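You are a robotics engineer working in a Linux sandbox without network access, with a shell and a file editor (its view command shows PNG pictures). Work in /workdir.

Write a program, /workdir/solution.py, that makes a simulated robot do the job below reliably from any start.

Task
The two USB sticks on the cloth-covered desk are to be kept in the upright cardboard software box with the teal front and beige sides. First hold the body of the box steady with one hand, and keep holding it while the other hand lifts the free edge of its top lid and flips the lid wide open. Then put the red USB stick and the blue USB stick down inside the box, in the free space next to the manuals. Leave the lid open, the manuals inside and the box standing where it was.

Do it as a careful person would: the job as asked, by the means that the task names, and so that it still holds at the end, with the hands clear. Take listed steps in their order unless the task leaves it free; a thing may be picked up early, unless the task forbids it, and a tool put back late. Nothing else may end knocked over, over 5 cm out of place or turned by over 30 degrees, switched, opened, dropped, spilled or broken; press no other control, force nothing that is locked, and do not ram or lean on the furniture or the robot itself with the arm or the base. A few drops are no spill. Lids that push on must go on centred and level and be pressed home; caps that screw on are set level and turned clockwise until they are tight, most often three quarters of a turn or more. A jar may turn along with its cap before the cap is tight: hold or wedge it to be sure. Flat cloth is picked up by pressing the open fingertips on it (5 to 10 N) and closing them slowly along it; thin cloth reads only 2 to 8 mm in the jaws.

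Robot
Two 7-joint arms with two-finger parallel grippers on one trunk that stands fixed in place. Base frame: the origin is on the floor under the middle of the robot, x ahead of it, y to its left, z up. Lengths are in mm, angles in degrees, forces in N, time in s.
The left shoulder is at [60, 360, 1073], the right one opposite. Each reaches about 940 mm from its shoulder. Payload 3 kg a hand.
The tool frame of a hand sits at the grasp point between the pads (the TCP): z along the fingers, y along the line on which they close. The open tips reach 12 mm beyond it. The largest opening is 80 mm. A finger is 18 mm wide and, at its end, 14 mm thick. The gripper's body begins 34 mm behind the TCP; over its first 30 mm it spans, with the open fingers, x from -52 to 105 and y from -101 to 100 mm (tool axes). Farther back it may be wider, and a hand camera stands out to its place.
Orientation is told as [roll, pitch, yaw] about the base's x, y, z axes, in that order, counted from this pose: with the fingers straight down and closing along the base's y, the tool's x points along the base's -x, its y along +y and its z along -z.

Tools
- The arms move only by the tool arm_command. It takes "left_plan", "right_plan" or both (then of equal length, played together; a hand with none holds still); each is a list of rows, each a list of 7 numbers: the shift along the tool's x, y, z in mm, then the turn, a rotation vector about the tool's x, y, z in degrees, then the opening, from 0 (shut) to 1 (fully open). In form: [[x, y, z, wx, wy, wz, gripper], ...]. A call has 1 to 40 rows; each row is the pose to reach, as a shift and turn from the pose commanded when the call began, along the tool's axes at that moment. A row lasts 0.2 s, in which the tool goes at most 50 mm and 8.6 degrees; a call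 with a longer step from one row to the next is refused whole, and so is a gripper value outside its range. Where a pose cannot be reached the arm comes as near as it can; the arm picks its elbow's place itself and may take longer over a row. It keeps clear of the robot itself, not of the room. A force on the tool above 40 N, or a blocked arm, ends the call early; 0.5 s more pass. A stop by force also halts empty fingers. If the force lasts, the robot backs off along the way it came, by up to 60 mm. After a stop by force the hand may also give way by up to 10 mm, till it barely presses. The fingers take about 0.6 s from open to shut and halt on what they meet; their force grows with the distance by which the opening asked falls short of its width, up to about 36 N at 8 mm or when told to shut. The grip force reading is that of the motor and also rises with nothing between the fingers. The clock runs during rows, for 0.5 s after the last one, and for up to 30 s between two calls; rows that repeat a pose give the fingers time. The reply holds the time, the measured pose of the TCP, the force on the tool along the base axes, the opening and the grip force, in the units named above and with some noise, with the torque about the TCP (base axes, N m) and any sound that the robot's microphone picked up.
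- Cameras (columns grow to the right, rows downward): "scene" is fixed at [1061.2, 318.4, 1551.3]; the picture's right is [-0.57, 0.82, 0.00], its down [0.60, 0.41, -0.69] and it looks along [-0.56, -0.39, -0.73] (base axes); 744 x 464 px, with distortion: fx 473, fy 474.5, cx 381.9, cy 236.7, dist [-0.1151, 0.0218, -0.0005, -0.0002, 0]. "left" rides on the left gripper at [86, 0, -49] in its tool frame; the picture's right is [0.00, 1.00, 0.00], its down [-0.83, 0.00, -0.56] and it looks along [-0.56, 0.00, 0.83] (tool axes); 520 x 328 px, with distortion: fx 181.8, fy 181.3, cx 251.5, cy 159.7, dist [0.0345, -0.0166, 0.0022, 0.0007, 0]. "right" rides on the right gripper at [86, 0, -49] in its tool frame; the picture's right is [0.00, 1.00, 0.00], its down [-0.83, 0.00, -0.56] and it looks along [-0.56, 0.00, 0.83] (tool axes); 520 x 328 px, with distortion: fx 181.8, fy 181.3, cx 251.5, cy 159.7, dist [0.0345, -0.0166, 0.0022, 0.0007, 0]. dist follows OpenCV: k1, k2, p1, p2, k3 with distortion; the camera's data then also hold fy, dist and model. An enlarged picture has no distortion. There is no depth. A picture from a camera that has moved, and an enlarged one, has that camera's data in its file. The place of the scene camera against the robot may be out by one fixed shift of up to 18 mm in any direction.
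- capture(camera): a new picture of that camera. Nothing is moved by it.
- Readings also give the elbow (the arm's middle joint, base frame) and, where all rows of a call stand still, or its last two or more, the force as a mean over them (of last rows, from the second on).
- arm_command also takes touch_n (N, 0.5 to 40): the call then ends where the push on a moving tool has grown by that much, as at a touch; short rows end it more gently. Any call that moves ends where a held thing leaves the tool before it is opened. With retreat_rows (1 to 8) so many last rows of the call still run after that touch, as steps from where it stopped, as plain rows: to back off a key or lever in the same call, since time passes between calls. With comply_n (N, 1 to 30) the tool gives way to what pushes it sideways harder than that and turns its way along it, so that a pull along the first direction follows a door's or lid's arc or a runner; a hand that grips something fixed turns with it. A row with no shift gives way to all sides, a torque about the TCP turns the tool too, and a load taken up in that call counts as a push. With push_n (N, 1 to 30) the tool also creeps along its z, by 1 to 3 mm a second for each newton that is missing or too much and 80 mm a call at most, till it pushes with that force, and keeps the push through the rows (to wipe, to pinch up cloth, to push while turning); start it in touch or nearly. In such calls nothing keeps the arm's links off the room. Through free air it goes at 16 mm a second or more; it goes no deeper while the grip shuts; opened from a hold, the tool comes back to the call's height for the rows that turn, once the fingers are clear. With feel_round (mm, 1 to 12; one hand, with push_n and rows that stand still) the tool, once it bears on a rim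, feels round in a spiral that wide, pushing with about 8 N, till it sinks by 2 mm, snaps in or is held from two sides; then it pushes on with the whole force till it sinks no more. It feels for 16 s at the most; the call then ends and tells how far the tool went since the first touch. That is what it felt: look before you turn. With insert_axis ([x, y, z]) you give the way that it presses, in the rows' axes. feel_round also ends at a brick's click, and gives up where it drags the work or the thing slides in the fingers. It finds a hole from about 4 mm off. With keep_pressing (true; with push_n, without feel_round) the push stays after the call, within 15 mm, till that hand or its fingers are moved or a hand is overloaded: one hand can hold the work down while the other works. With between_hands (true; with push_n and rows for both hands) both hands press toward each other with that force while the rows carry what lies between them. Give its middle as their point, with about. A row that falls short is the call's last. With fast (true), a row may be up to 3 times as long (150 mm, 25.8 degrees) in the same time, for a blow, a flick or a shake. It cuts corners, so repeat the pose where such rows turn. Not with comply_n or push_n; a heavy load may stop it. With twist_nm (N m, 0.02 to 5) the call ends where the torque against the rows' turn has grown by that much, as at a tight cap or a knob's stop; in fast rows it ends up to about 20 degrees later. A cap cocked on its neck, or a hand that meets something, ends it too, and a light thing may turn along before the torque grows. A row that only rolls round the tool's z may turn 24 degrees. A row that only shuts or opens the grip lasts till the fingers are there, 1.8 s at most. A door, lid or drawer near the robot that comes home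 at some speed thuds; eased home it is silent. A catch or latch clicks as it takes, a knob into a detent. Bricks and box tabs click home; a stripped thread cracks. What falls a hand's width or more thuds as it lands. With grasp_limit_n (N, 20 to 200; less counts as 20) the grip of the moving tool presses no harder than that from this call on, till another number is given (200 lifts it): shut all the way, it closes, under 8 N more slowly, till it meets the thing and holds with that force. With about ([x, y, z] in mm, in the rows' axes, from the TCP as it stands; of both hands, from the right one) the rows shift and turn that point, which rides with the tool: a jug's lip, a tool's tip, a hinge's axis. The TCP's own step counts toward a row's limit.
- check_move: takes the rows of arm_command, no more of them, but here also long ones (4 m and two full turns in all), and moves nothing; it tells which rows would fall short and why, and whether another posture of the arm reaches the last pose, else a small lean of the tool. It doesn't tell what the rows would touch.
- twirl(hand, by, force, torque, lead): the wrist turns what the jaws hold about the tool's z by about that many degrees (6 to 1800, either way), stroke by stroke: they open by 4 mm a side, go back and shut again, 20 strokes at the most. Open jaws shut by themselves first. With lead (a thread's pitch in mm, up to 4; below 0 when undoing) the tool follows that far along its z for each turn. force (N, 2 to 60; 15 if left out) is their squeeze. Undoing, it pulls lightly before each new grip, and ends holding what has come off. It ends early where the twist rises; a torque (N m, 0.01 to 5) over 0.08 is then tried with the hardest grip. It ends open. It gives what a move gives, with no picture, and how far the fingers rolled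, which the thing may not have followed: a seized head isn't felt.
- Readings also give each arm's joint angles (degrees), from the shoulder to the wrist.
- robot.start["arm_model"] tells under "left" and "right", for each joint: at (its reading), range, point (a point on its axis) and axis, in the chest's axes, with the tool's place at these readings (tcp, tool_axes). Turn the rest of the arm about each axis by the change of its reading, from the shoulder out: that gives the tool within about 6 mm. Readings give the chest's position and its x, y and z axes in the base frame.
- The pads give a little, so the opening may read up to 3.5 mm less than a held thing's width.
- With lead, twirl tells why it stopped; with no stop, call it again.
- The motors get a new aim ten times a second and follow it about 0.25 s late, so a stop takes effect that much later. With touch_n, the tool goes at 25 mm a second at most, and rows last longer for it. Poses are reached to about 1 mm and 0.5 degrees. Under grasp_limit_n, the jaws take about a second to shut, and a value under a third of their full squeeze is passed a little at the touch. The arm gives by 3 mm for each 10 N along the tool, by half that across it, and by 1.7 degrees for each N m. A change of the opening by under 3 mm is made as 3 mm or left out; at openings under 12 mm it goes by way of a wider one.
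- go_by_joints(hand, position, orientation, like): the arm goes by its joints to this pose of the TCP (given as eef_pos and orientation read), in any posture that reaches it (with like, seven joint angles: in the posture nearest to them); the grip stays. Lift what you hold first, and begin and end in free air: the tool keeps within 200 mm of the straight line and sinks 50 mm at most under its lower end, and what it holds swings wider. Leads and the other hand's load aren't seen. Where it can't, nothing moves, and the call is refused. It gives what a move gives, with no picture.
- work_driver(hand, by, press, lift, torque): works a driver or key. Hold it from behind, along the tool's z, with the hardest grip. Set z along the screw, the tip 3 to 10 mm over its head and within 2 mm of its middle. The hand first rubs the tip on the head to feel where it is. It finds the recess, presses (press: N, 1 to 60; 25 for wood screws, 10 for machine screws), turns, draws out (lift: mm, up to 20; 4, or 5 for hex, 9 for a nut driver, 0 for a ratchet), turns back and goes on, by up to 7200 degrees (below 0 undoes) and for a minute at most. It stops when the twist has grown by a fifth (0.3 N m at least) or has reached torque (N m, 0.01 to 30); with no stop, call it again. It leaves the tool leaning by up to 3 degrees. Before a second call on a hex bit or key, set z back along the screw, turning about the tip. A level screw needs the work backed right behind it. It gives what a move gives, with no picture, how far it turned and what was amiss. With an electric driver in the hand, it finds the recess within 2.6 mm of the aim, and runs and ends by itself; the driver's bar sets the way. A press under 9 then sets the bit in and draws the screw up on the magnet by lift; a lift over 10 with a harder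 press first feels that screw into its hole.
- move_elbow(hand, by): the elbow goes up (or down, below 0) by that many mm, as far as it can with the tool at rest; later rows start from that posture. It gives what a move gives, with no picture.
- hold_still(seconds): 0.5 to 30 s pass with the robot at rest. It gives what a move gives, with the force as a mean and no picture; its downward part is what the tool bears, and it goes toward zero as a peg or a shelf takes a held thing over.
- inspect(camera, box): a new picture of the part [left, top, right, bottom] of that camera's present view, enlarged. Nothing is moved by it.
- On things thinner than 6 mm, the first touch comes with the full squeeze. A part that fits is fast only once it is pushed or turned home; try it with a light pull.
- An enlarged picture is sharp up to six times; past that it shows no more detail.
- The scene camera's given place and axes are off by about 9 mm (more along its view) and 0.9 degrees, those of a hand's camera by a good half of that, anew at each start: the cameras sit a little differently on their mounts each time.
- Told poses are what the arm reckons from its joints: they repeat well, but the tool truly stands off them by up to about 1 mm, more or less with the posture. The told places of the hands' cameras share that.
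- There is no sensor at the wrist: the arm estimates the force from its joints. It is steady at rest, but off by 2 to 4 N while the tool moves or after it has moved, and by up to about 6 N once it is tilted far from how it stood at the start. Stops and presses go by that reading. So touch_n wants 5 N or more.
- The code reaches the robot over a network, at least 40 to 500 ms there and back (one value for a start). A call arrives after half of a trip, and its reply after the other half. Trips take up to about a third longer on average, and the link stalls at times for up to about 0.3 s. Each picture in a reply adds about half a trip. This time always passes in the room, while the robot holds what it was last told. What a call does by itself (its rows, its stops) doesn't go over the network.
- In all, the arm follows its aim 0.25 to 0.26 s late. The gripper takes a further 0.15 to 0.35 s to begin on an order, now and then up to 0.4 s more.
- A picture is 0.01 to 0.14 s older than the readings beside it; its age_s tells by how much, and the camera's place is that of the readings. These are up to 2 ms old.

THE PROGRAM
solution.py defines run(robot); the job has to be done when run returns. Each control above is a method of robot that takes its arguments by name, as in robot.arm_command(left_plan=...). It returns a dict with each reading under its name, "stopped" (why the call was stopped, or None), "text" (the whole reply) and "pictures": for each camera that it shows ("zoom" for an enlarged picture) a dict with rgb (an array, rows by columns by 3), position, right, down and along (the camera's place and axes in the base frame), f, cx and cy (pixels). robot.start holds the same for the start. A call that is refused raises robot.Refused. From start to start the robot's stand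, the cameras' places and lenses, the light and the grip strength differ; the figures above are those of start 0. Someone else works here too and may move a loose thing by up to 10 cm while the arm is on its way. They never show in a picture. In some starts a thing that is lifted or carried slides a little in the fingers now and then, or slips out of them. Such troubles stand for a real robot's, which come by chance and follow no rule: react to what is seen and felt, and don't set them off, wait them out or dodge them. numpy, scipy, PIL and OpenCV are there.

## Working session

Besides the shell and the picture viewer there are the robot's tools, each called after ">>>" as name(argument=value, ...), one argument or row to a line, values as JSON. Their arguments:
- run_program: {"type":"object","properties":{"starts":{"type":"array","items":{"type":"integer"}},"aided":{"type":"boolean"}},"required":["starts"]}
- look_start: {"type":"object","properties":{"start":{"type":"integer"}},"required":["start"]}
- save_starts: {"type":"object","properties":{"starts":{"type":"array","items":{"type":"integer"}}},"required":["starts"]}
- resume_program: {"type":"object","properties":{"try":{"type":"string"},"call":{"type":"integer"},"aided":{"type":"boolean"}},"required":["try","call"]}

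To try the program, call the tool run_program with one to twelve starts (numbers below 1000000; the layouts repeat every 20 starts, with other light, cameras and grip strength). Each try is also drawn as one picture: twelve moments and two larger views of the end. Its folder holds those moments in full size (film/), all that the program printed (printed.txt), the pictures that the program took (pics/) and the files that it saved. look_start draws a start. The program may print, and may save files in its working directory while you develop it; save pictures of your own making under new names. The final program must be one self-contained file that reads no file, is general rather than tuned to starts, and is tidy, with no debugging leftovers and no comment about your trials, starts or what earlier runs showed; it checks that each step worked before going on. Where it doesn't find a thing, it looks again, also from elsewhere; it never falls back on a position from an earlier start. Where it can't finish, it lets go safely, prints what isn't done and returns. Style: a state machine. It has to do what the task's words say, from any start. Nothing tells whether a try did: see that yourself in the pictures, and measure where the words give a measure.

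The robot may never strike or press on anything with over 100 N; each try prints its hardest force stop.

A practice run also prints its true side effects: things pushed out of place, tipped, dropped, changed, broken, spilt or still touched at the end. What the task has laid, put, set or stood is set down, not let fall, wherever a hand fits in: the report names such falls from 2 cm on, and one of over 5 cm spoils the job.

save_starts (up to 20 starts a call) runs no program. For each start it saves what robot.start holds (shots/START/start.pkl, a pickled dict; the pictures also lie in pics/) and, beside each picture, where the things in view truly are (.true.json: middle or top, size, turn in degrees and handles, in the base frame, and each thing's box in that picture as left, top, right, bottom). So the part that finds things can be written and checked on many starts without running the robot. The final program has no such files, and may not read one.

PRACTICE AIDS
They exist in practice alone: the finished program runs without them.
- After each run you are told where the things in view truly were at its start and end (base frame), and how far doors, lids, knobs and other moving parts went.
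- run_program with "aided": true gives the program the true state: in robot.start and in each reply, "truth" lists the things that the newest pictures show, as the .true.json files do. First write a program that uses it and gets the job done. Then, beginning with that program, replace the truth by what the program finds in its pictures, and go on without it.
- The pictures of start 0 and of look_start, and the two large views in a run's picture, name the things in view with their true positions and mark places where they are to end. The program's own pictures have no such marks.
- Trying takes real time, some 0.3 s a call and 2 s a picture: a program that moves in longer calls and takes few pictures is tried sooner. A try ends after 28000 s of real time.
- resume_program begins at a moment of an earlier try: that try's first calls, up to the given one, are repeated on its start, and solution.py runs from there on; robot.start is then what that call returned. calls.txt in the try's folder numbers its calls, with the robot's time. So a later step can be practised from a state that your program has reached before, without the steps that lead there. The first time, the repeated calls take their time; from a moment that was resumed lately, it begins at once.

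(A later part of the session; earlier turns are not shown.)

```bash
cd /workdir; cat dev/p0.py dev/p5.py dev/p6.py
```

```text
"""Hold the software box, flip its lid open and put the two USB sticks into the gap beside the manuals.

Lengths are in mm and angles in degrees. A pose is a point and a matrix whose columns are the axes.
"""
from collections import Counter
from contextlib import suppress
from copy import copy
from dataclasses import dataclass, replace
from itertools import product

import cv2
import numpy as np
from scipy import ndimage
from scipy.optimize import least_squares
from scipy.spatial import KDTree
from scipy.spatial.transform import Rotation

X, Y, Z = np.eye(3)
DOWN = np.diag([-1.0, 1.0, -1.0])        # fingers down, camera on the robot's side
FLIPPED = np.diag([1.0, -1.0, -1.0])     # fingers down, camera on the far side


# ---------------------------------------------------------------- geometry

def turn(axis, degrees):
    return Rotation.from_rotvec(np.multiply(axis, degrees), degrees=True).as_matrix()


def unit(v):
    return v / np.maximum(np.linalg.norm(v, axis=-1, keepdims=True), 1e-9)


def bearing(v):
    return np.degrees(np.arctan2(v[1], v[0]))


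def grid(*values):
    """Every combination of the given values, one to a row."""
    return np.stack(np.meshgrid(*values, indexing="ij"), -1).reshape(-1, len(values)).astype(float)


def matrix_of(orientation):
    return Rotation.from_euler("xyz", orientation, degrees=True).as_matrix() @ DOWN


def orientation_of(axes):
    m = axes @ DOWN.T
    yaw = bearing(m[:, 0])
    m = turn(Z, -yaw) @ m
    return np.array([np.degrees(np.arctan2(-m[1, 2], m[1, 1])), np.degrees(np.arctan2(-m[2, 0], m[0, 0])), yaw])


def angle_between(axes, other):
    return np.degrees(Rotation.from_matrix(axes.T @ other).magnitude())


def between(poses, step, swivel):
    """Poses on the straight way through the given ones, no farther apart than a step and a swivel."""
    way = [poses[0]]
    for point, axes in poses[1:]:
        start, start_axes = way[-1]
        spin = Rotation.from_matrix(start_axes.T @ axes).as_rotvec(degrees=True)
        count = int(max(np.linalg.norm(point - start) / step, np.linalg.norm(spin) / swivel)) + 1
        way += [(start + (point - start) * k, start_axes @ turn(spin, k)) for k in np.arange(1, count + 1) / count]
    return way


def placed(poses, points):
    """Points of a thing that stands at the poses (x, y, z, yaw): an array of poses by points by 3."""
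    poses = np.atleast_2d(poses)
    c, s = np.cos(np.radians(poses[:, 3:4])), np.sin(np.radians(poses[:, 3:4]))
    x, y, z = np.reshape(points, (-1, 3)).T
    return np.stack([c * x - s * y, s * x + c * y, z + 0 * c], -1) + poses[:, None, :3]


def outline(*corners):
    """The segments that join the corners one after the other."""
    return np.array(list(zip(corners, corners[1:])), float)


# ---------------------------------------------------------------- the robot

class Trouble(Exception):
    """A step did not go as planned."""


def require(condition, otherwise):
    if not condition:
        raise Trouble(otherwise)


class Arm:
    """The kinematics and the bulk of one arm."""

    SEEDS = [(15, 50, 10, 80, forearm, 40, wrist) for forearm in (-50, 55) for wrist in (-130, -40, 50)] + [(78, 79, -78, 98, 12, 68, 95)]

    def __init__(self, start, side):
        model = start["arm_model"][side]
        chest, origin = np.transpose(start["chest axes"]), np.array(start["chest position"])
        self.rest, (self.low, self.high) = np.array(model["at"]), np.transpose(model["range"])
        self.pivots, self.hinges = model["point"] @ chest.T + origin, unit(model["axis"] @ chest.T)
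        self.tcp, self.tool = chest @ model["tcp"] + origin, chest @ np.transpose(model["tool_axes"])
        self.mirror = 1 if side == "left" else -1

    def forward(self, joints):
        """The tool's pose, and a point and the direction of each joint's axis."""
        steps = Rotation.from_rotvec(self.hinges * (joints - self.rest)[:, None], degrees=True).as_matrix()
        axes, shift, pivots, hinges = np.eye(3), np.zeros(3), [], []
        for pivot, hinge, step in zip(self.pivots, self.hinges, steps):
            pivots.append(axes @ pivot + shift)
            hinges.append(axes @ hinge)
            shift, axes = shift + axes @ (pivot - step @ pivot), axes @ step
        return axes @ self.tcp + shift, axes @ self.tool, np.array(pivots), np.array(hinges)

    def inverse(self, pose, seed, centring=20):
        """Joints near the seed that reach the pose, drawn away from their limits; or None."""
        joints = np.array(seed, float)
        for count in range(70):
            point, axes, pivots, hinges = self.forward(joints)
            error = np.r_[pose[0] - point, 300 * Rotation.from_matrix(pose[1] @ axes.T).as_rotvec()]
            pull = centring * (count < 35)
            if np.linalg.norm(error) < 0.5 and not pull:
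                return joints
            jacobian = np.vstack([np.cross(hinges, point - pivots).T, 300 * hinges.T])
            damped = jacobian.T @ np.linalg.inv(jacobian @ jacobian.T + 25 * np.eye(6))
            outward = ((2 * joints - self.low - self.high) / (self.high - self.low)) ** 5
            step = np.degrees(damped @ error) - pull * (np.eye(7) - damped @ jacobian) @ outward
            joints = np.clip(joints + step * 15 / max(np.abs(step).max(), 15), self.low + 5, self.high - 5)
        return None

    def within_reach(self, pose):
        point, z = pose[0], pose[1][:, 2]
        flange = point - 207 * z - self.pivots[0]
        return np.hypot(flange @ z, np.linalg.norm(np.cross(flange, z)) - 88) < 716

    def clears(self, joints, obstacles, ground):
        """Whether forearm and wrist, taken as balls, stay off the obstacles and well above the ground."""
        point, axes, pivots, hinges = self.forward(joints)
        wrist, forearm, aside = pivots[5], -self.mirror * hinges[4], -self.mirror * hinges[5]
        centres, radii = map(np.array, zip(
            (pivots[3], 75), (wrist - 300 * forearm, 62), (wrist - 200 * forearm, 62), (wrist - 100 * forearm + 85 * aside, 40),
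            (wrist + 75 * aside, 56), (wrist, 56), (point - 252 * axes[:, 2], 50), (point - 207 * axes[:, 2], 52)))
        gaps = centres[:, None] - obstacles
        gaps[..., 2] = np.maximum(gaps[..., 2], 0)
        return np.all(np.minimum(np.linalg.norm(gaps, axis=-1).min(1, initial=1000), centres[:, 2] - ground - 50) > radii + 8)

    def follow(self, poses, joints, obstacles, ground):
        """The joints once the arm has gone straight through the poses; None if it cannot, or would touch something."""
        for pose in between(poses, 50, 12):
            joints = None if joints is None else self.inverse(pose, joints, centring=0)
            if joints is None or not self.clears(joints, obstacles, ground):
                return None
        return joints

    def posture(self, poses, seeds, obstacles, ground):
        """Joints for the first pose from which the arm can go on through the others; or None."""
        if all(map(self.within_reach, poses)):
            for seed in seeds:
                joints = self.follow(poses[::-1], self.inverse(poses[-1], seed), obstacles, ground)
                if joints is not None:
                    return joints
        return None


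class Link:
    """Calls to the robot, and the newest readings."""

    def __init__(self, robot):
        self.robot, self.readings = robot, robot.start

    def call(self, name, **arguments):
        try:
            reply = getattr(self.robot, name)(**arguments)
        except self.robot.Refused as refusal:
            raise Trouble(f"{name} was refused: {refusal}") from refusal
        if "left_eef_pos" in reply:
            self.readings = reply
        return reply

    def capture(self, camera):
        return self.call("capture", camera=camera)["pictures"][camera]


class Hand:
    """One arm with its gripper and its camera."""

    def __init__(self, link, side):
        self.link, self.side, self.arm = link, side, Arm(link.robot.start, side)
        self.asked_opening = self.opening
        self.camera = None               # a view in tool axes

    point = property(lambda self: np.array(self.link.readings[f"{self.side}_eef_pos"]))
    axes = property(lambda self: matrix_of(self.link.readings[f"{self.side}_orientation"]))
    pose = property(lambda self: (self.point, self.axes))
    opening = property(lambda self: self.link.readings[f"{self.side}_opening"])
    joints = property(lambda self: np.array(self.link.readings[f"{self.side}_joint angles"]))

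    def calibrate(self, picture):
        """Settles where the camera sits on the hand; tells whether it saw the fingers well."""
        view = View(picture)
        place, share = camera_place(view, *self.pose, self.opening)
        view.eye = place if share > 0.5 else (view.eye - self.point) @ self.axes
        view.axes = self.axes.T @ view.axes
        self.camera = view
        return share > 0.5

    def look(self, target=None, span=None):
        """A new view: all of it, or a part round the target that is about span wide there."""
        if target is None:
            picture = self.link.capture(self.side)
        else:
            target, size = (target - self.point) @ self.axes, self.camera.size
            half = size / 2 * np.clip(span * self.camera.scale_at(target) / size[0], 0.17, 1)
            middle = np.clip(self.camera.project(target), half, size - half)
            box = np.round(np.r_[middle - half, middle + half]).astype(int).tolist()
            picture = self.link.call("inspect", camera=self.side, box=box)["pictures"]["zoom"]
        return View(picture, self.point + self.axes @ self.camera.eye)

    def send(self, path, command="arm_command", **options):
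        point, axes = self.pose
        rows = [[*(p - point) @ axes, *Rotation.from_matrix(axes.T @ a).as_rotvec(degrees=True), min(self.asked_opening / 80, 1)]
                for p, a in path]
        return self.link.call(command, **{f"{self.side}_plan": np.array(rows).tolist()}, **options)

    def reaches(self, poses):
        """Whether the arm can go straight through the poses without a change of posture."""
        return "every row is in reach" in self.send(between([self.pose, *poses], 400, 30)[1:], "check_move")["text"]

    def move(self, *poses, step=40, **options):
        """Goes straight through the poses; gives why it was stopped, or None."""
        path = between([self.pose, *poses], step, 7.5)[1:]
        for first in range(0, len(path), 40):
            stopped = self.send(path[first:first + 40], **options)["stopped"]
            if stopped:
                return stopped
        return None

    def confirm(self, pose, stopped):
        require(not stopped, stopped)
        there = np.linalg.norm(self.point - pose[0]) < 5 and angle_between(self.axes, pose[1]) < 3
        require(there, f"the {self.side} hand fell short of its aim")

    def go(self, *poses, **options):
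        self.confirm(poses[-1], self.move(*poses, **options))

    def rise_to(self, height):
        """Goes straight up, and draws in only where the arm's reach ends."""
        point, axes = self.pose
        inward, path = unit((self.arm.pivots[0] - point) * [1, 1, 0]), []
        while point[2] < height - 5:
            point = np.r_[point[:2], min(point[2] + 24, height)]
            while not self.arm.within_reach((point, axes)):
                point = point + 2 * inward
            path.append((point, axes))
        if path:
            self.go(*path)

    def swing(self, pose, joints):
        """Goes to the pose by the joints, in the posture nearest to the given one."""
        require(joints is not None, f"the {self.side} hand cannot reach its aim")
        reply = self.link.call("go_by_joints", hand=self.side, position=pose[0].tolist(),
                               orientation=orientation_of(pose[1]).tolist(), like=joints.tolist())
        self.confirm(pose, reply["stopped"])

    def grip(self, opening, **options):
        self.asked_opening = opening
        self.send([self.pose] * 8, **options)


# ---------------------------------------------------------------- ways to take a stick and to put it in

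def leaning(tilt, heading=0.0):
    """Tool axes with the fingers down and tilted toward the heading, and the camera on that side."""
    return turn(Z, heading) @ turn(Y, -tilt) @ FLIPPED


def raised(pose, height):
    return pose[0] + height * Z, pose[1]


def at_level(pose, level):
    return np.r_[pose[0][:2], level], pose[1]


@dataclass(frozen=True)
class Stick:
    """A stick that lies somewhere."""
    pose: np.ndarray
    on_edge: bool

    @property
    def half_sizes(self):
        return STICK[[0, 2, 1]] if self.on_edge else STICK

    @property
    def ground(self):
        return self.pose[2] - self.half_sizes[2]

    def covers(self, points):
        return np.all(np.abs(local(self.pose, points)) < self.half_sizes + [PLUG + 6, 6, 12], 1)

    def top_points(self):
        length, width, height = self.half_sizes
        return placed(self.pose, grid(np.linspace(-1, 1, 15) * (length + PLUG), [-width, 0, width], [height]))[0]


def fit_stick(views, colour, guess):
    """The stick near the guess, flat or on edge, whichever fits its outline better; None if neither does."""
    fits = [(*measure_stick(views, colour, guess, on_edge), on_edge) for on_edge in (False, True)]
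    pose, share, on_edge = max(fits, key=lambda fit: fit[1])
    return Stick(np.r_[pose[:3], (pose[3] + 90) % 180 - 90], on_edge) if share > 0.7 else None


@dataclass(frozen=True)
class Grasp:
    """A way to take a stick, tilted so that it will point into the gap."""
    side: str
    quarter: int                         # the heading, in quarter turns from the stick's; odd: by its ends
    tilt: float
    skew: float
    roll: float
    behind: float                        # from the stick's middle back to the hand

    @property
    def by_ends(self):
        return self.quarter % 2 == 1

    @property
    def sound(self):
        """Whether both pads get enough of the stick."""
        if self.by_ends:
            return self.tilt > 25 and abs(self.skew) < 10 and not self.roll and self.behind == 10
        return self.behind < 20 or (self.tilt > 25 and not self.roll)

    def width(self, stick):
        return 2 * STICK[0] + PLUG if self.by_ends else 2 * stick.half_sizes[1]

    def opening(self, stick):
        return 80 if self.by_ends else self.width(stick) + 17

    def heading(self, stick):
        return stick.pose[3] + 90 * self.quarter

    def pose(self, stick):
        """The hand's pose when its fingertips touch the ground beside the stick."""
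        axes = turn(Z, self.heading(stick) + self.skew) @ turn(X, self.roll) @ leaning(self.tilt)
        tips = grid([-9, 9], np.array([-1, 1]) * (self.opening(stick) / 2 + 12), [12]) @ axes.T
        behind = (2 if self.by_ends else self.behind) * np.sign(self.tilt) * turn(Z, self.heading(stick)) @ X
        return np.r_[stick.pose[:2] - behind[:2], stick.ground - tips[:, 2].min()], axes

    def held(self, stick):
        """The stick's centre and axes in tool axes, once the pads have drawn it straight."""
        point, axes = replace(self, skew=0).pose(stick)
        centre, body = lying(stick.pose, stick.on_edge)
        return (centre - point) @ axes * [1, 0, 1], axes.T @ body


def grasps(stick, nearer_side, failed):
    """All grasps as (cost, grasp, margin to keep from other things), the best first and those like failed ones later."""
    choices = []
    for *values, margin in product(("left", "right"), range(4), (28, 35, 20, 40, 12, 4, -20), (0, 8, -8, 16, -16),
                                   (0, 6, -6, 10, -10), (10, -10, 18, 24), (10, 6, 3)):
        grasp = Grasp(*values)
        if grasp.sound:
            cost = (abs(abs(grasp.tilt) - 29) / 8 + abs(grasp.skew) / 10 + abs(grasp.roll) + 20 / margin + 2 * (grasp.tilt < 0)
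                    + 5 * (grasp.behind != 10) + 2 * (grasp.behind > 20) + 4 * grasp.by_ends + 5 * (grasp.side != nearer_side)
                    - np.cos(np.radians(grasp.heading(stick))) + 4 * (margin < 5))
            cost += sum(1.5 + 3 * (other.tilt == grasp.tilt) for other in failed if (other.side, other.quarter) == (grasp.side, grasp.quarter))
            choices.append((cost, grasp, margin))
    return sorted(choices, key=lambda choice: choice[0])


@dataclass(frozen=True)
class Insertion:
    """A way to lower a held stick into the gap, with its broad face along the gap."""
    along: float                         # where along the gap
    face: float
    spin: float
    lean: float
    across: float = 0                    # from the middle of the gap

    def pose(self, box, gap, held):
        """The hand's pose when the stick's lower end is level with the rim."""
        centre, body = held
        stick_axes = turn(Z, box[3]) @ turn(X, self.lean) @ turn(Y, self.spin) @ turn(X, self.face)
        lower_end = -stick_axes @ (STICK * np.round(stick_axes[2]))
        axes = stick_axes @ body.T
        return placed(box, [self.along, gap + self.across, 0])[0, 0] - lower_end - axes @ centre, axes


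def insertion_depth(obstacles, pose, openings):
    return min(18, *(headroom(obstacles, pose, opening, 3) for opening in openings))


def insertions(box, gap, held, obstacles, openings, along):
    """The insertions that get the stick below the rim, the best first."""
    choices = []
    for values in product((along, -along), (90, -90), (90, -90, 0, 180), (0, 10, -10)):
        insertion = Insertion(*values)
        pose = insertion.pose(box, gap, held)
        depth = insertion_depth(obstacles, pose, openings)
        if depth > -4 and pose[1][2, 2] < 0.1:
            toward_front = pose[1][:, 2] @ turn(Z, box[3]) @ Y
            choices.append((abs(insertion.lean) + 4 * (insertion.along != along) + 3 * toward_front - depth, insertion))
    return [choice[1] for choice in sorted(choices, key=lambda choice: choice[0])]
```

```bash
cd /workdir; cat dev/p7.py
```

```text
# ---------------------------------------------------------------- the job

TRIES = 12                               # of each state, for each stick
SHIFTS, REGRIPS = 3, 3                   # for each stick
EASY_GRASP, FAIR_GRASP = 5.6, 15         # costs; a stick with no easy grasp is first shifted to a better place
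WIDE_OPEN = 135
SIDEWAYS = leaning(90)
PARKED = {"left": np.array([520.0, 560.0, 1200.0]), "right": np.array([520.0, -560.0, 1200.0])}
UPRIGHT_POSTURE = {"left": (15, 10, 5, 95, 0, 80, -150), "right": (5, 18, 6, 92, -2, 70, -168)}
HOLDING_POSTURE = (72, 66, -27, 69, -95, 53, -39)

# Places in the box's axes.
HOLD = np.array([20 - HALF_LENGTH, 0, -75])
BEFORE_HOLD = HOLD + [-80, 0, 20]
ASIDE = np.array([-150, 200, 60])
OVERHEAD = np.array([-5, -18, 170])
HINGE = np.array([-5, -HALF_WIDTH, 0])
SEARCH_PLACES = [(x, y, -BOX_HEIGHT) for y in (320, 60, 580, -200) for x in (30, -110, 170)]
ALONG_GAP = {"red": 25, "blue": -25}


@dataclass(frozen=True)
class Plan:
    grasp: Grasp
    route: tuple
    shift: list = None                   # the places that the stick is moved through, if it is not carried to the box


class Job:
    """The state machine. Each state does one step, checks it and gives the next state, or raises Trouble."""

    def __init__(self, robot):
        self.link = Link(robot)
        self.left, self.right = Hand(self.link, "left"), Hand(self.link, "right")
        self.box, self.lid = None, 0.0
        self.pattern, self.gap, self.floor = None, None, None
        self.at_box = False              # the left hand is at the box, or on its way there
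        self.waiting, self.stowed = ["red", "blue"], []
        self.first_seen, self.last_seen = {}, {}
        self.plan, self.failed_grasps, self.failed_insertions = None, [], []
        self.tries = Counter()
        self.stick, self.obstacles = None, np.empty((0, 3))
        self.carrier, self.grasp, self.held, self.insertion = self.left, None, None, None

    @property
    def colour(self):
        return self.waiting[0] if self.waiting else None

    @property
    def carrying(self):
        return self.grasp is not None and self.carrier.asked_opening == 0 and self.carrier.opening > 6

    def run(self):
        after_trouble = {self.hold_box: self.find_box, self.choose: self.find_stick, self.pick: self.find_stick,
                         self.shift: self.regain, self.carry: self.regain, self.insert: self.regain}
        state = self.calibrate
        while state:
            self.tries[state, self.colour] += 1
            try:
                state = state() if self.tries[state, self.colour] <= TRIES else self.give_up(state)
            except Trouble as trouble:
                print(f"{state.__name__}: {trouble}")
                state = after_trouble.get(state, state)
        undone = ["open the lid"] if self.lid < WIDE_OPEN else []
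        undone += [f"put the {colour} stick in the box" for colour in ALONG_GAP if colour not in self.stowed]
        print("Not done: " + ", ".join(undone) if undone else "Done: the lid is open and both sticks are in the box.")

    def give_up(self, state):
        print(f"{state.__name__}: given up")
        if state == self.withdraw:
            return None
        if self.gap is None:
            return self.withdraw
        with suppress(Trouble):
            self.put_back()
        return self.withdraw if self.carrying else self.next_stick()

    def next_stick(self):
        self.waiting.pop(0)
        self.failed_grasps, self.failed_insertions = [], []
        return self.find_stick if self.waiting else self.withdraw

    # ------------------------------------------------------------ moving about

    def by_box(self, offset, axes=FLIPPED):
        return placed(self.box, offset)[0, 0], turn(Z, self.box[3]) @ axes

    def safe_level(self, start, end):
        """How high a hand must be to swing from one point to another."""
        near_box = np.linalg.norm(np.linspace(start, end, 20)[:, :2] - self.box[:2], axis=1).min() < 205
        return self.box[2] + (160 if near_box else 60)

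    def surroundings(self):
        return np.r_[self.obstacles, box_points(self.box, self.lid, self.gap)]

    def route(self, hand, poses, ground):
        """The poses, led by a safe one above the first, a posture there that reaches them all, and the ground; or None."""
        poses = [at_level(poses[0], max(self.safe_level(hand.point, poses[0][0]), poses[0][0][2])), *poses]
        joints = hand.arm.posture(poses, [hand.joints, *Arm.SEEDS], self.surroundings(), ground)
        return None if joints is None else (poses, joints, ground)

    def travel(self, hand, route):
        """Goes to the beginning of a route: straight if the arm's posture allows, else drawn in and by the joints."""
        require(route, f"the {hand.side} hand cannot reach its aim")
        poses, joints, ground = route
        self.park(self.right if hand is self.left else self.left)
        hand.rise_to(self.safe_level(hand.point, poses[0][0]))
        if hand.arm.follow([hand.pose, *poses], hand.joints, self.surroundings(), ground) is not None and hand.reaches(poses):
            hand.go(poses[0])
        else:
            if hand.point[0] > poses[0][0][0] + 30:
                hand.move((np.r_[poses[0][0][0], hand.point[1:]], hand.axes))
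            hand.swing(poses[0], joints)

    def park(self, hand):
        pose = PARKED[hand.side], FLIPPED
        if np.linalg.norm(hand.point - pose[0]) > 10:
            if self.box is not None:
                hand.rise_to(self.safe_level(hand.point, pose[0]))
            hand.swing(pose, hand.arm.inverse(pose, UPRIGHT_POSTURE[hand.side]))

    def leave_box(self):
        if self.at_box:
            self.left.grip(80)
            back = turn(Z, self.box[3]) @ X * (local(self.box, self.left.point)[0] - BEFORE_HOLD[0])
            self.left.go((self.left.point - back, self.left.axes), self.by_box(ASIDE, SIDEWAYS))
            self.at_box = False

    def view_from_above(self, shift=(0, 0, 0), span=340):
        self.right.rise_to(self.box[2] + 60)
        self.right.go(self.by_box(OVERHEAD + shift))
        return self.right.look(self.by_box([0, -20, 0])[0], span)

    def locate_box(self):
        """Measures the box from above with the right hand's camera, from elsewhere if need be; gives the view."""
        for shift, span in (((0, 0, 0), 340), ((30, 0, 50), 560), ((10, 40, 30), 560)):
            view = self.view_from_above(shift, span)
            box = measure_box(view, self.box, self.pattern)
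            if box is not None:
                self.box = box
                return view
        raise Trouble("the box is not seen from above")

    # ------------------------------------------------------------ states: the box

    def calibrate(self):
        for hand in (self.left, self.right):
            if not hand.calibrate(self.link.robot.start["pictures"][hand.side]):
                hand.grip(80)
                hand.calibrate(self.link.capture(hand.side))
        return self.find_box

    def find_box(self):
        self.leave_box()
        views = [View(self.link.capture("scene")), self.left.look(), self.right.look()]
        for place in (None, (560, -120, 1220), (560, -400, 1220), (700, -300, 1220), (500, -250, 1150)):
            self.park(self.right)
            if place:
                self.right.go((np.array(place), leaning(20)))
                views = [views[0], *views[-2:], self.right.look()]
            rough, score = search_box(views)
            if score > 2.2:
                self.right.go((rough[:3] + [15, -18, 200], FLIPPED))
                box = measure_box(self.right.look(rough[:3], 420), rough, height_known=False)
                if box is not None:
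                    self.box = box
                    return self.hold_box
        raise Trouble("the box is not found")

    def hold_box(self):
        aside = self.by_box(ASIDE, SIDEWAYS)
        self.park(self.right)
        self.left.swing(aside, self.left.arm.inverse(aside, HOLDING_POSTURE))
        self.at_box = True
        self.left.go(self.by_box(BEFORE_HOLD, SIDEWAYS), step=30)
        for short in (45, 0):
            self.locate_box()
            self.left.go(self.by_box(HOLD - short * X, SIDEWAYS), step=10, touch_n=8)
        self.locate_box()
        require(np.linalg.norm(local(self.box, self.left.point) - HOLD) < 7, "the box has moved")
        self.left.grip(0, grasp_limit_n=20)
        require(self.holding_box(), "the fingers did not close on the box")
        return self.open_lid

    def holding_box(self):
        return abs(self.left.opening - 2 * HALF_WIDTH) < 5

    def open_lid(self):
        """One pad pushes against the lid's free edge, rolls it up by friction and then sweeps it over."""
        view = self.locate_box() if self.lid < 10 else self.view_from_above()
        angle = lid_angle(view, self.box)
        require(angle is not None, "the lid is not made out")
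        self.lid = angle
        if angle >= WIDE_OPEN:
            self.pattern = top_pattern(view, self.box)[0]
            return self.let_go
        require(self.holding_box(), "the box is no longer held")
        axes = turn(X, 5) @ FLIPPED

        def pad_at(angle, radius, out=0.0, depth=4):
            return self.by_box(HINGE + turn(X, angle) @ Y * radius + out * Y - axes @ [0, -40, depth], axes)

        start = pad_at(max(angle, 0), 2 * HALF_WIDTH, out=7 if angle < 40 else 15)
        self.right.go(raised(start, 30))
        self.right.go(start, step=5, touch_n=8)
        if angle < 40:
            require(self.right.move(pad_at(max(angle, 0), 2 * HALF_WIDTH, out=-10), step=1, touch_n=5), "the lid's edge is not felt")
            radius = np.linalg.norm((local(self.box, self.right.point) + axes @ [0, -40, 4] - HINGE)[1:])
            self.lid = 40
            self.right.go(*[pad_at(a, radius) for a in np.linspace(max(angle, 0), 40, 11)[1:]], step=2)
        self.right.go(*[pad_at(a, 48, depth=12) for a in np.linspace(max(angle, 50), 162, 15)], step=8)
        return self.open_lid

    def let_go(self):
        self.leave_box()
        view = self.locate_box()
        gap = find_gap(view, self.box)
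        require(gap is not None, "no free space is seen beside the manuals")
        self.pattern, self.gap = top_pattern(view, self.box)[0], gap
        self.floor = self.look_into_gap()
        return self.find_stick

    def look_into_gap(self):
        return gap_floor(self.right.look(self.by_box([0, self.gap, -BOX_HEIGHT])[0], 260), self.box, self.gap)

    # ------------------------------------------------------------ states: the sticks

    def scan(self, target):
        """Three views from above the target; gives the hand that took them, its poses and the views."""
        hand = self.left if local(self.box, target)[1] > -60 else self.right
        outward = unit((target - hand.arm.pivots[0]) * [1, 1, 0])
        axes, aside = leaning(25, bearing(outward)), np.cross(Z, outward)
        for back in range(55, 260, 40):
            middle = np.r_[target[:2], max(self.box[2] + 60, target[2] + 140)] - back * outward
            poses = [(middle + shift, axes) for shift in (50 * aside, -50 * outward, -50 * aside)]
            route = self.route(hand, poses, self.box[2] - BOX_HEIGHT)
            if route:
                break
        self.travel(hand, route)
        views = []
        for pose in poses:
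            hand.go(pose)
            views.append(hand.look())
        return hand, poses, views

    def recognise(self, hand, views, colour):
        """The stick of that colour in the views, confirmed by a closer look; or None."""
        heights = self.box[2] + np.arange(-BOX_HEIGHT - 130, 15, 6)
        tested = []
        for score, guess, _ in search_stick(views, colour, heights):
            if score > 0.15 and len(tested) < 3 and all(np.linalg.norm(guess[:2] - place) > 20 for place in tested):
                tested.append(guess[:2])
                stick = fit_stick([hand.look(guess[:3], 150)], colour, guess)
                if stick:
                    return stick
        return None

    def find_stick(self):
        """Looks where the stick was last seen, then all over the desk; notes what stands round it."""
        self.obstacles = np.empty((0, 3))
        places = [self.last_seen[self.colour]] if self.colour in self.last_seen else []
        places += list(placed(self.box, SEARCH_PLACES)[0])
        for _ in range(len(places) + 4):
            if not places:
                break
            hand, poses, views = self.scan(places[0])
            sticks = {colour: self.recognise(hand, views, colour) for colour in self.waiting}
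            self.last_seen.update({colour: stick.pose[:3] for colour, stick in sticks.items() if stick})
            stick = sticks.pop(self.colour)
            if not stick:
                places.pop(0)
            elif np.linalg.norm((stick.pose[:3] - places[0])[:2]) > 40:
                places.insert(0, stick.pose[:3])
            else:
                close = [hand.look(stick.pose[:3], 150)]
                hand.go(poses[0])
                self.stick = fit_stick(close + [hand.look(stick.pose[:3], 150)], self.colour, stick.pose)
                require(self.stick, f"the {self.colour} stick did not stay where it was")
                points = raised_points(views, int(hand.camera.project([11, 0, 13])[1]), self.stick.ground)
                others = [other.top_points() for other in sticks.values() if other]
                self.obstacles = np.vstack([points[~self.stick.covers(points)], *others])
                self.first_seen.setdefault(self.colour, self.stick.pose)
                return self.choose
        print(f"The {self.colour} stick is not found.")
        return self.next_stick()

    def feasible_grasps(self, most, places):
        """The grasps up to that cost that can hold the stick at each of the places, with their routes; the best first."""
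        stick, obstacles, tested = self.stick, self.surroundings(), set()
        obstacles = obstacles[(np.linalg.norm(obstacles[:, :2] - stick.pose[:2], axis=1) < 330) & (obstacles[:, 2] > stick.ground + 7)]
        for cost, grasp, margin in grasps(stick, "left" if local(self.box, stick.pose[:3])[1] > -40 else "right", self.failed_grasps):
            if cost > most:
                return
            hand, poses = getattr(self, grasp.side), [grasp.pose(place) for place in places]
            if grasp not in tested and all(map(hand.arm.within_reach, poses)):
                if all(headroom(obstacles, pose, grasp.opening(stick), margin) > 0 for pose in poses):
                    tested.add(grasp)
                    route = self.route(hand, poses, stick.ground)
                    if route:
                        yield grasp, route

    def plan_carry(self, most):
        for grasp, route in self.feasible_grasps(most, [self.stick]):
            if self.plan_insertion(getattr(self, grasp.side), grasp, grasp.held(self.stick)):
                return Plan(grasp, route)
        return None

    def plan_shift(self):
        """A plan to move the stick over the desk, back toward where it lay at first; or None."""
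        back = self.first_seen[self.colour] - self.stick.pose
        back[3] = (back[3] + 90) % 180 - 90
        if self.tries[self.shift, self.colour] < SHIFTS and abs(back[2]) < 16 and np.linalg.norm(back) > 20:
            for most, part in product((FAIR_GRASP, np.inf), (1, 0.7, 0.4)):
                places = [Stick(self.stick.pose + k * back * [1, 1, 0, 1], self.stick.on_edge) for k in np.linspace(0, part, 5)]
                for grasp, route in self.feasible_grasps(most, places):
                    return Plan(grasp, route, places[1:])
        return None

    def choose(self):
        self.plan = self.plan_carry(EASY_GRASP) or self.plan_shift() or self.plan_carry(np.inf)
        require(self.plan, f"no grasp reaches the {self.colour} stick")
        return self.pick

    def pick(self):
        grasp, planned = self.plan.grasp, self.stick.pose
        hand = self.carrier = getattr(self, grasp.side)
        self.failed_grasps.append(grasp)
        self.travel(hand, self.plan.route)
        self.grasp, hand.asked_opening = grasp, grasp.opening(self.stick)
        for height in (70, 25):
            hand.go(raised(grasp.pose(self.stick), height), touch_n=10)
            pose, share = measure_stick([hand.look(self.stick.pose[:3], 130)], self.colour, self.stick.pose, self.stick.on_edge)
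            if share < 0.7 or np.linalg.norm(pose[:2] - planned[:2]) > 7 or abs(pose[3] - planned[3]) > 10:
                self.failed_grasps.pop()
                raise Trouble(f"the {self.colour} stick is no longer where it was")
            self.stick = Stick(pose, self.stick.on_edge)
        pose = grasp.pose(self.stick)
        hand.go(raised(pose, 12), step=5, touch_n=8)
        hand.move(raised(pose, -6), step=1, touch_n=6)
        require(hand.point[2] < pose[0][2] + 5, "the fingertips did not come down beside the stick")
        if grasp.roll:
            hand.move(raised(hand.pose, -abs(grasp.roll) / 6))       # the lower finger rises as it closes
        hand.grip(0, grasp_limit_n=200)
        if abs(hand.opening - grasp.width(self.stick)) > 3.5:
            hand.grip(grasp.opening(self.stick))
            raise Trouble("the fingers did not close on the stick")
        self.failed_grasps.pop()
        self.held, self.failed_insertions = grasp.held(self.stick), []
        return self.shift if self.plan.shift else self.carry

    def shift(self):
        poses = [self.carrier.pose, *map(self.grasp.pose, self.plan.shift)]
        self.carrier.go(*[raised(pose, 10) for pose in poses], step=5, touch_n=10)
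        self.stick = self.plan.shift[-1]
        return self.set_down()

    def set_down(self):
        self.carrier.move(raised(self.grasp.pose(self.stick), -6), step=1.5, touch_n=6)
        self.carrier.grip(self.grasp.opening(self.stick))
        self.carrier.move(raised(self.carrier.pose, 30), step=8)
        self.last_seen[self.colour] = self.stick.pose[:3]
        return self.find_stick

    def sits_well(self):
        """Measures how the stick sits in the fingers; tells whether that is good enough to go on."""
        hand = self.carrier
        require(self.carrying, "the stick has slipped out")
        centre, body = self.grasp.held(self.stick)
        held = measure_held(hand.look(hand.point + hand.axes @ self.held[0], 130), self.colour, hand.pose, self.held)
        self.held = held or self.held
        downward = -self.grasp.pose(self.stick)[1][2]
        firm = held is not None and (held[0] - centre) @ downward < 4.5 and angle_between(body, held[1]) < 8
        return firm or self.tries[self.put_back, self.colour] >= REGRIPS

    def insertion_poses(self, insertion, grasp, held):
        """Far from the box, near it, where the stick meets the rim, and where it is let go."""
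        entry = insertion.pose(self.box, self.gap, held)
        depth = insertion_depth(box_points(self.box, self.lid, self.gap), entry, self.openings(grasp))
        back = -unit(entry[1][:, 2] * [1, 1, 0])
        far, near = (at_level((entry[0] + back * distance, entry[1]), max(self.box[2] + 60, entry[0][2] + 35)) for distance in (235, 140))
        return far, near, entry, raised(entry, -depth)

    def openings(self, grasp):
        return grasp.width(self.stick), grasp.opening(self.stick)

    def plan_insertion(self, hand, grasp, held):
        obstacles = box_points(self.box, self.lid, self.gap)
        for insertion in insertions(self.box, self.gap, held, obstacles, self.openings(grasp), ALONG_GAP[self.colour])[:6]:
            poses = self.insertion_poses(insertion, grasp, held)
            route = insertion not in self.failed_insertions and self.route(hand, poses, self.box[2] - BOX_HEIGHT)
            if route:
                return insertion, route
        return None

    def carry(self):
        self.carrier.rise_to(self.box[2] + 60)
        if not self.sits_well():
            print(f"The {self.colour} stick has slid in the fingers.")
            return self.put_back
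        plan = self.plan_insertion(self.carrier, self.grasp, self.held)
        if not plan:
            print(f"The {self.colour} stick cannot be put in as it is held.")
            self.failed_grasps.append(self.grasp)
            return self.put_back
        self.insertion, route = plan
        self.failed_insertions.append(self.insertion)
        self.travel(self.carrier, route)
        return self.insert

    def insert(self):
        """Lowers the stick into the gap, a little to either side if it meets something, and lets go once it is in."""
        hand = self.carrier

        def poses(across=0):
            return self.insertion_poses(replace(self.insertion, across=across), self.grasp, self.held)

        hand.go(poses()[1], step=30)
        if hand is self.left:
            self.locate_box()
            self.park(self.right)
        hand.go(poses()[1], at_level(poses()[2], poses()[1][0][2]), step=25)
        for across in (0, 5, -5, 9, -9):
            require(self.sits_well(), "the stick has slid in the fingers")
            _, _, entry, inside = poses(across)
            require(inside[0][2] < entry[0][2] + 4, "the stick has turned in the fingers")
            hand.go(raised(entry, 25), raised(entry, 15), step=5, touch_n=8)
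            stopped = hand.move(inside, step=2, touch_n=6)
            require(self.carrying, "the stick has slipped out")
            if hand.point[2] < (entry[0][2] - 12 if stopped else inside[0][2] + 3):
                hand.grip(self.grasp.opening(self.stick))
                return self.check_stick
            hand.go(raised(entry, 25), step=10)
        raise Trouble("the stick does not go into the gap")

    def regain(self):
        """After trouble with a stick in hand: tries again if it is still there, else looks for it."""
        self.carrier.rise_to(self.box[2] + 60)
        if self.carrying:
            return self.carry
        self.last_seen[self.colour] = np.r_[self.carrier.point[:2], self.stick.pose[2]]
        return self.check_stick if np.linalg.norm(self.carrier.point[:2] - self.box[:2]) < 120 else self.find_stick

    def put_back(self):
        if not self.carrying:
            return self.find_stick
        pose = self.grasp.pose(self.stick)
        self.travel(self.carrier, self.route(self.carrier, [pose], self.stick.ground))
        self.carrier.move(raised(pose, 45), touch_n=8)
        return self.set_down()

    def check_stick(self):
        hand = self.carrier
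        hand.rise_to(self.box[2] + 65)
        hand.go(self.insertion_poses(self.insertion, self.grasp, self.held)[0])
        if hand is self.right:
            self.park(hand)
        view = self.locate_box()
        on_top = [found for found in search_stick([view], self.colour, self.box[2] + np.arange(-4, 9, 4)) if found[0] > 0.4]
        floor, before = self.look_into_gap(), self.floor
        self.floor = floor
        if not on_top and floor_change(before, floor) > 3:
            self.stowed.append(self.colour)
            return self.next_stick()
        print(f"The {self.colour} stick is not in the gap.")
        self.last_seen[self.colour] = self.box[:3]
        return self.find_stick

    def withdraw(self):
        if self.box is not None:
            self.right.rise_to(self.box[2] + 120)
            self.leave_box()
            self.left.rise_to(self.box[2] + 60)
        self.park(self.right)
        return None


def run(robot):
    Job(robot).run()
```

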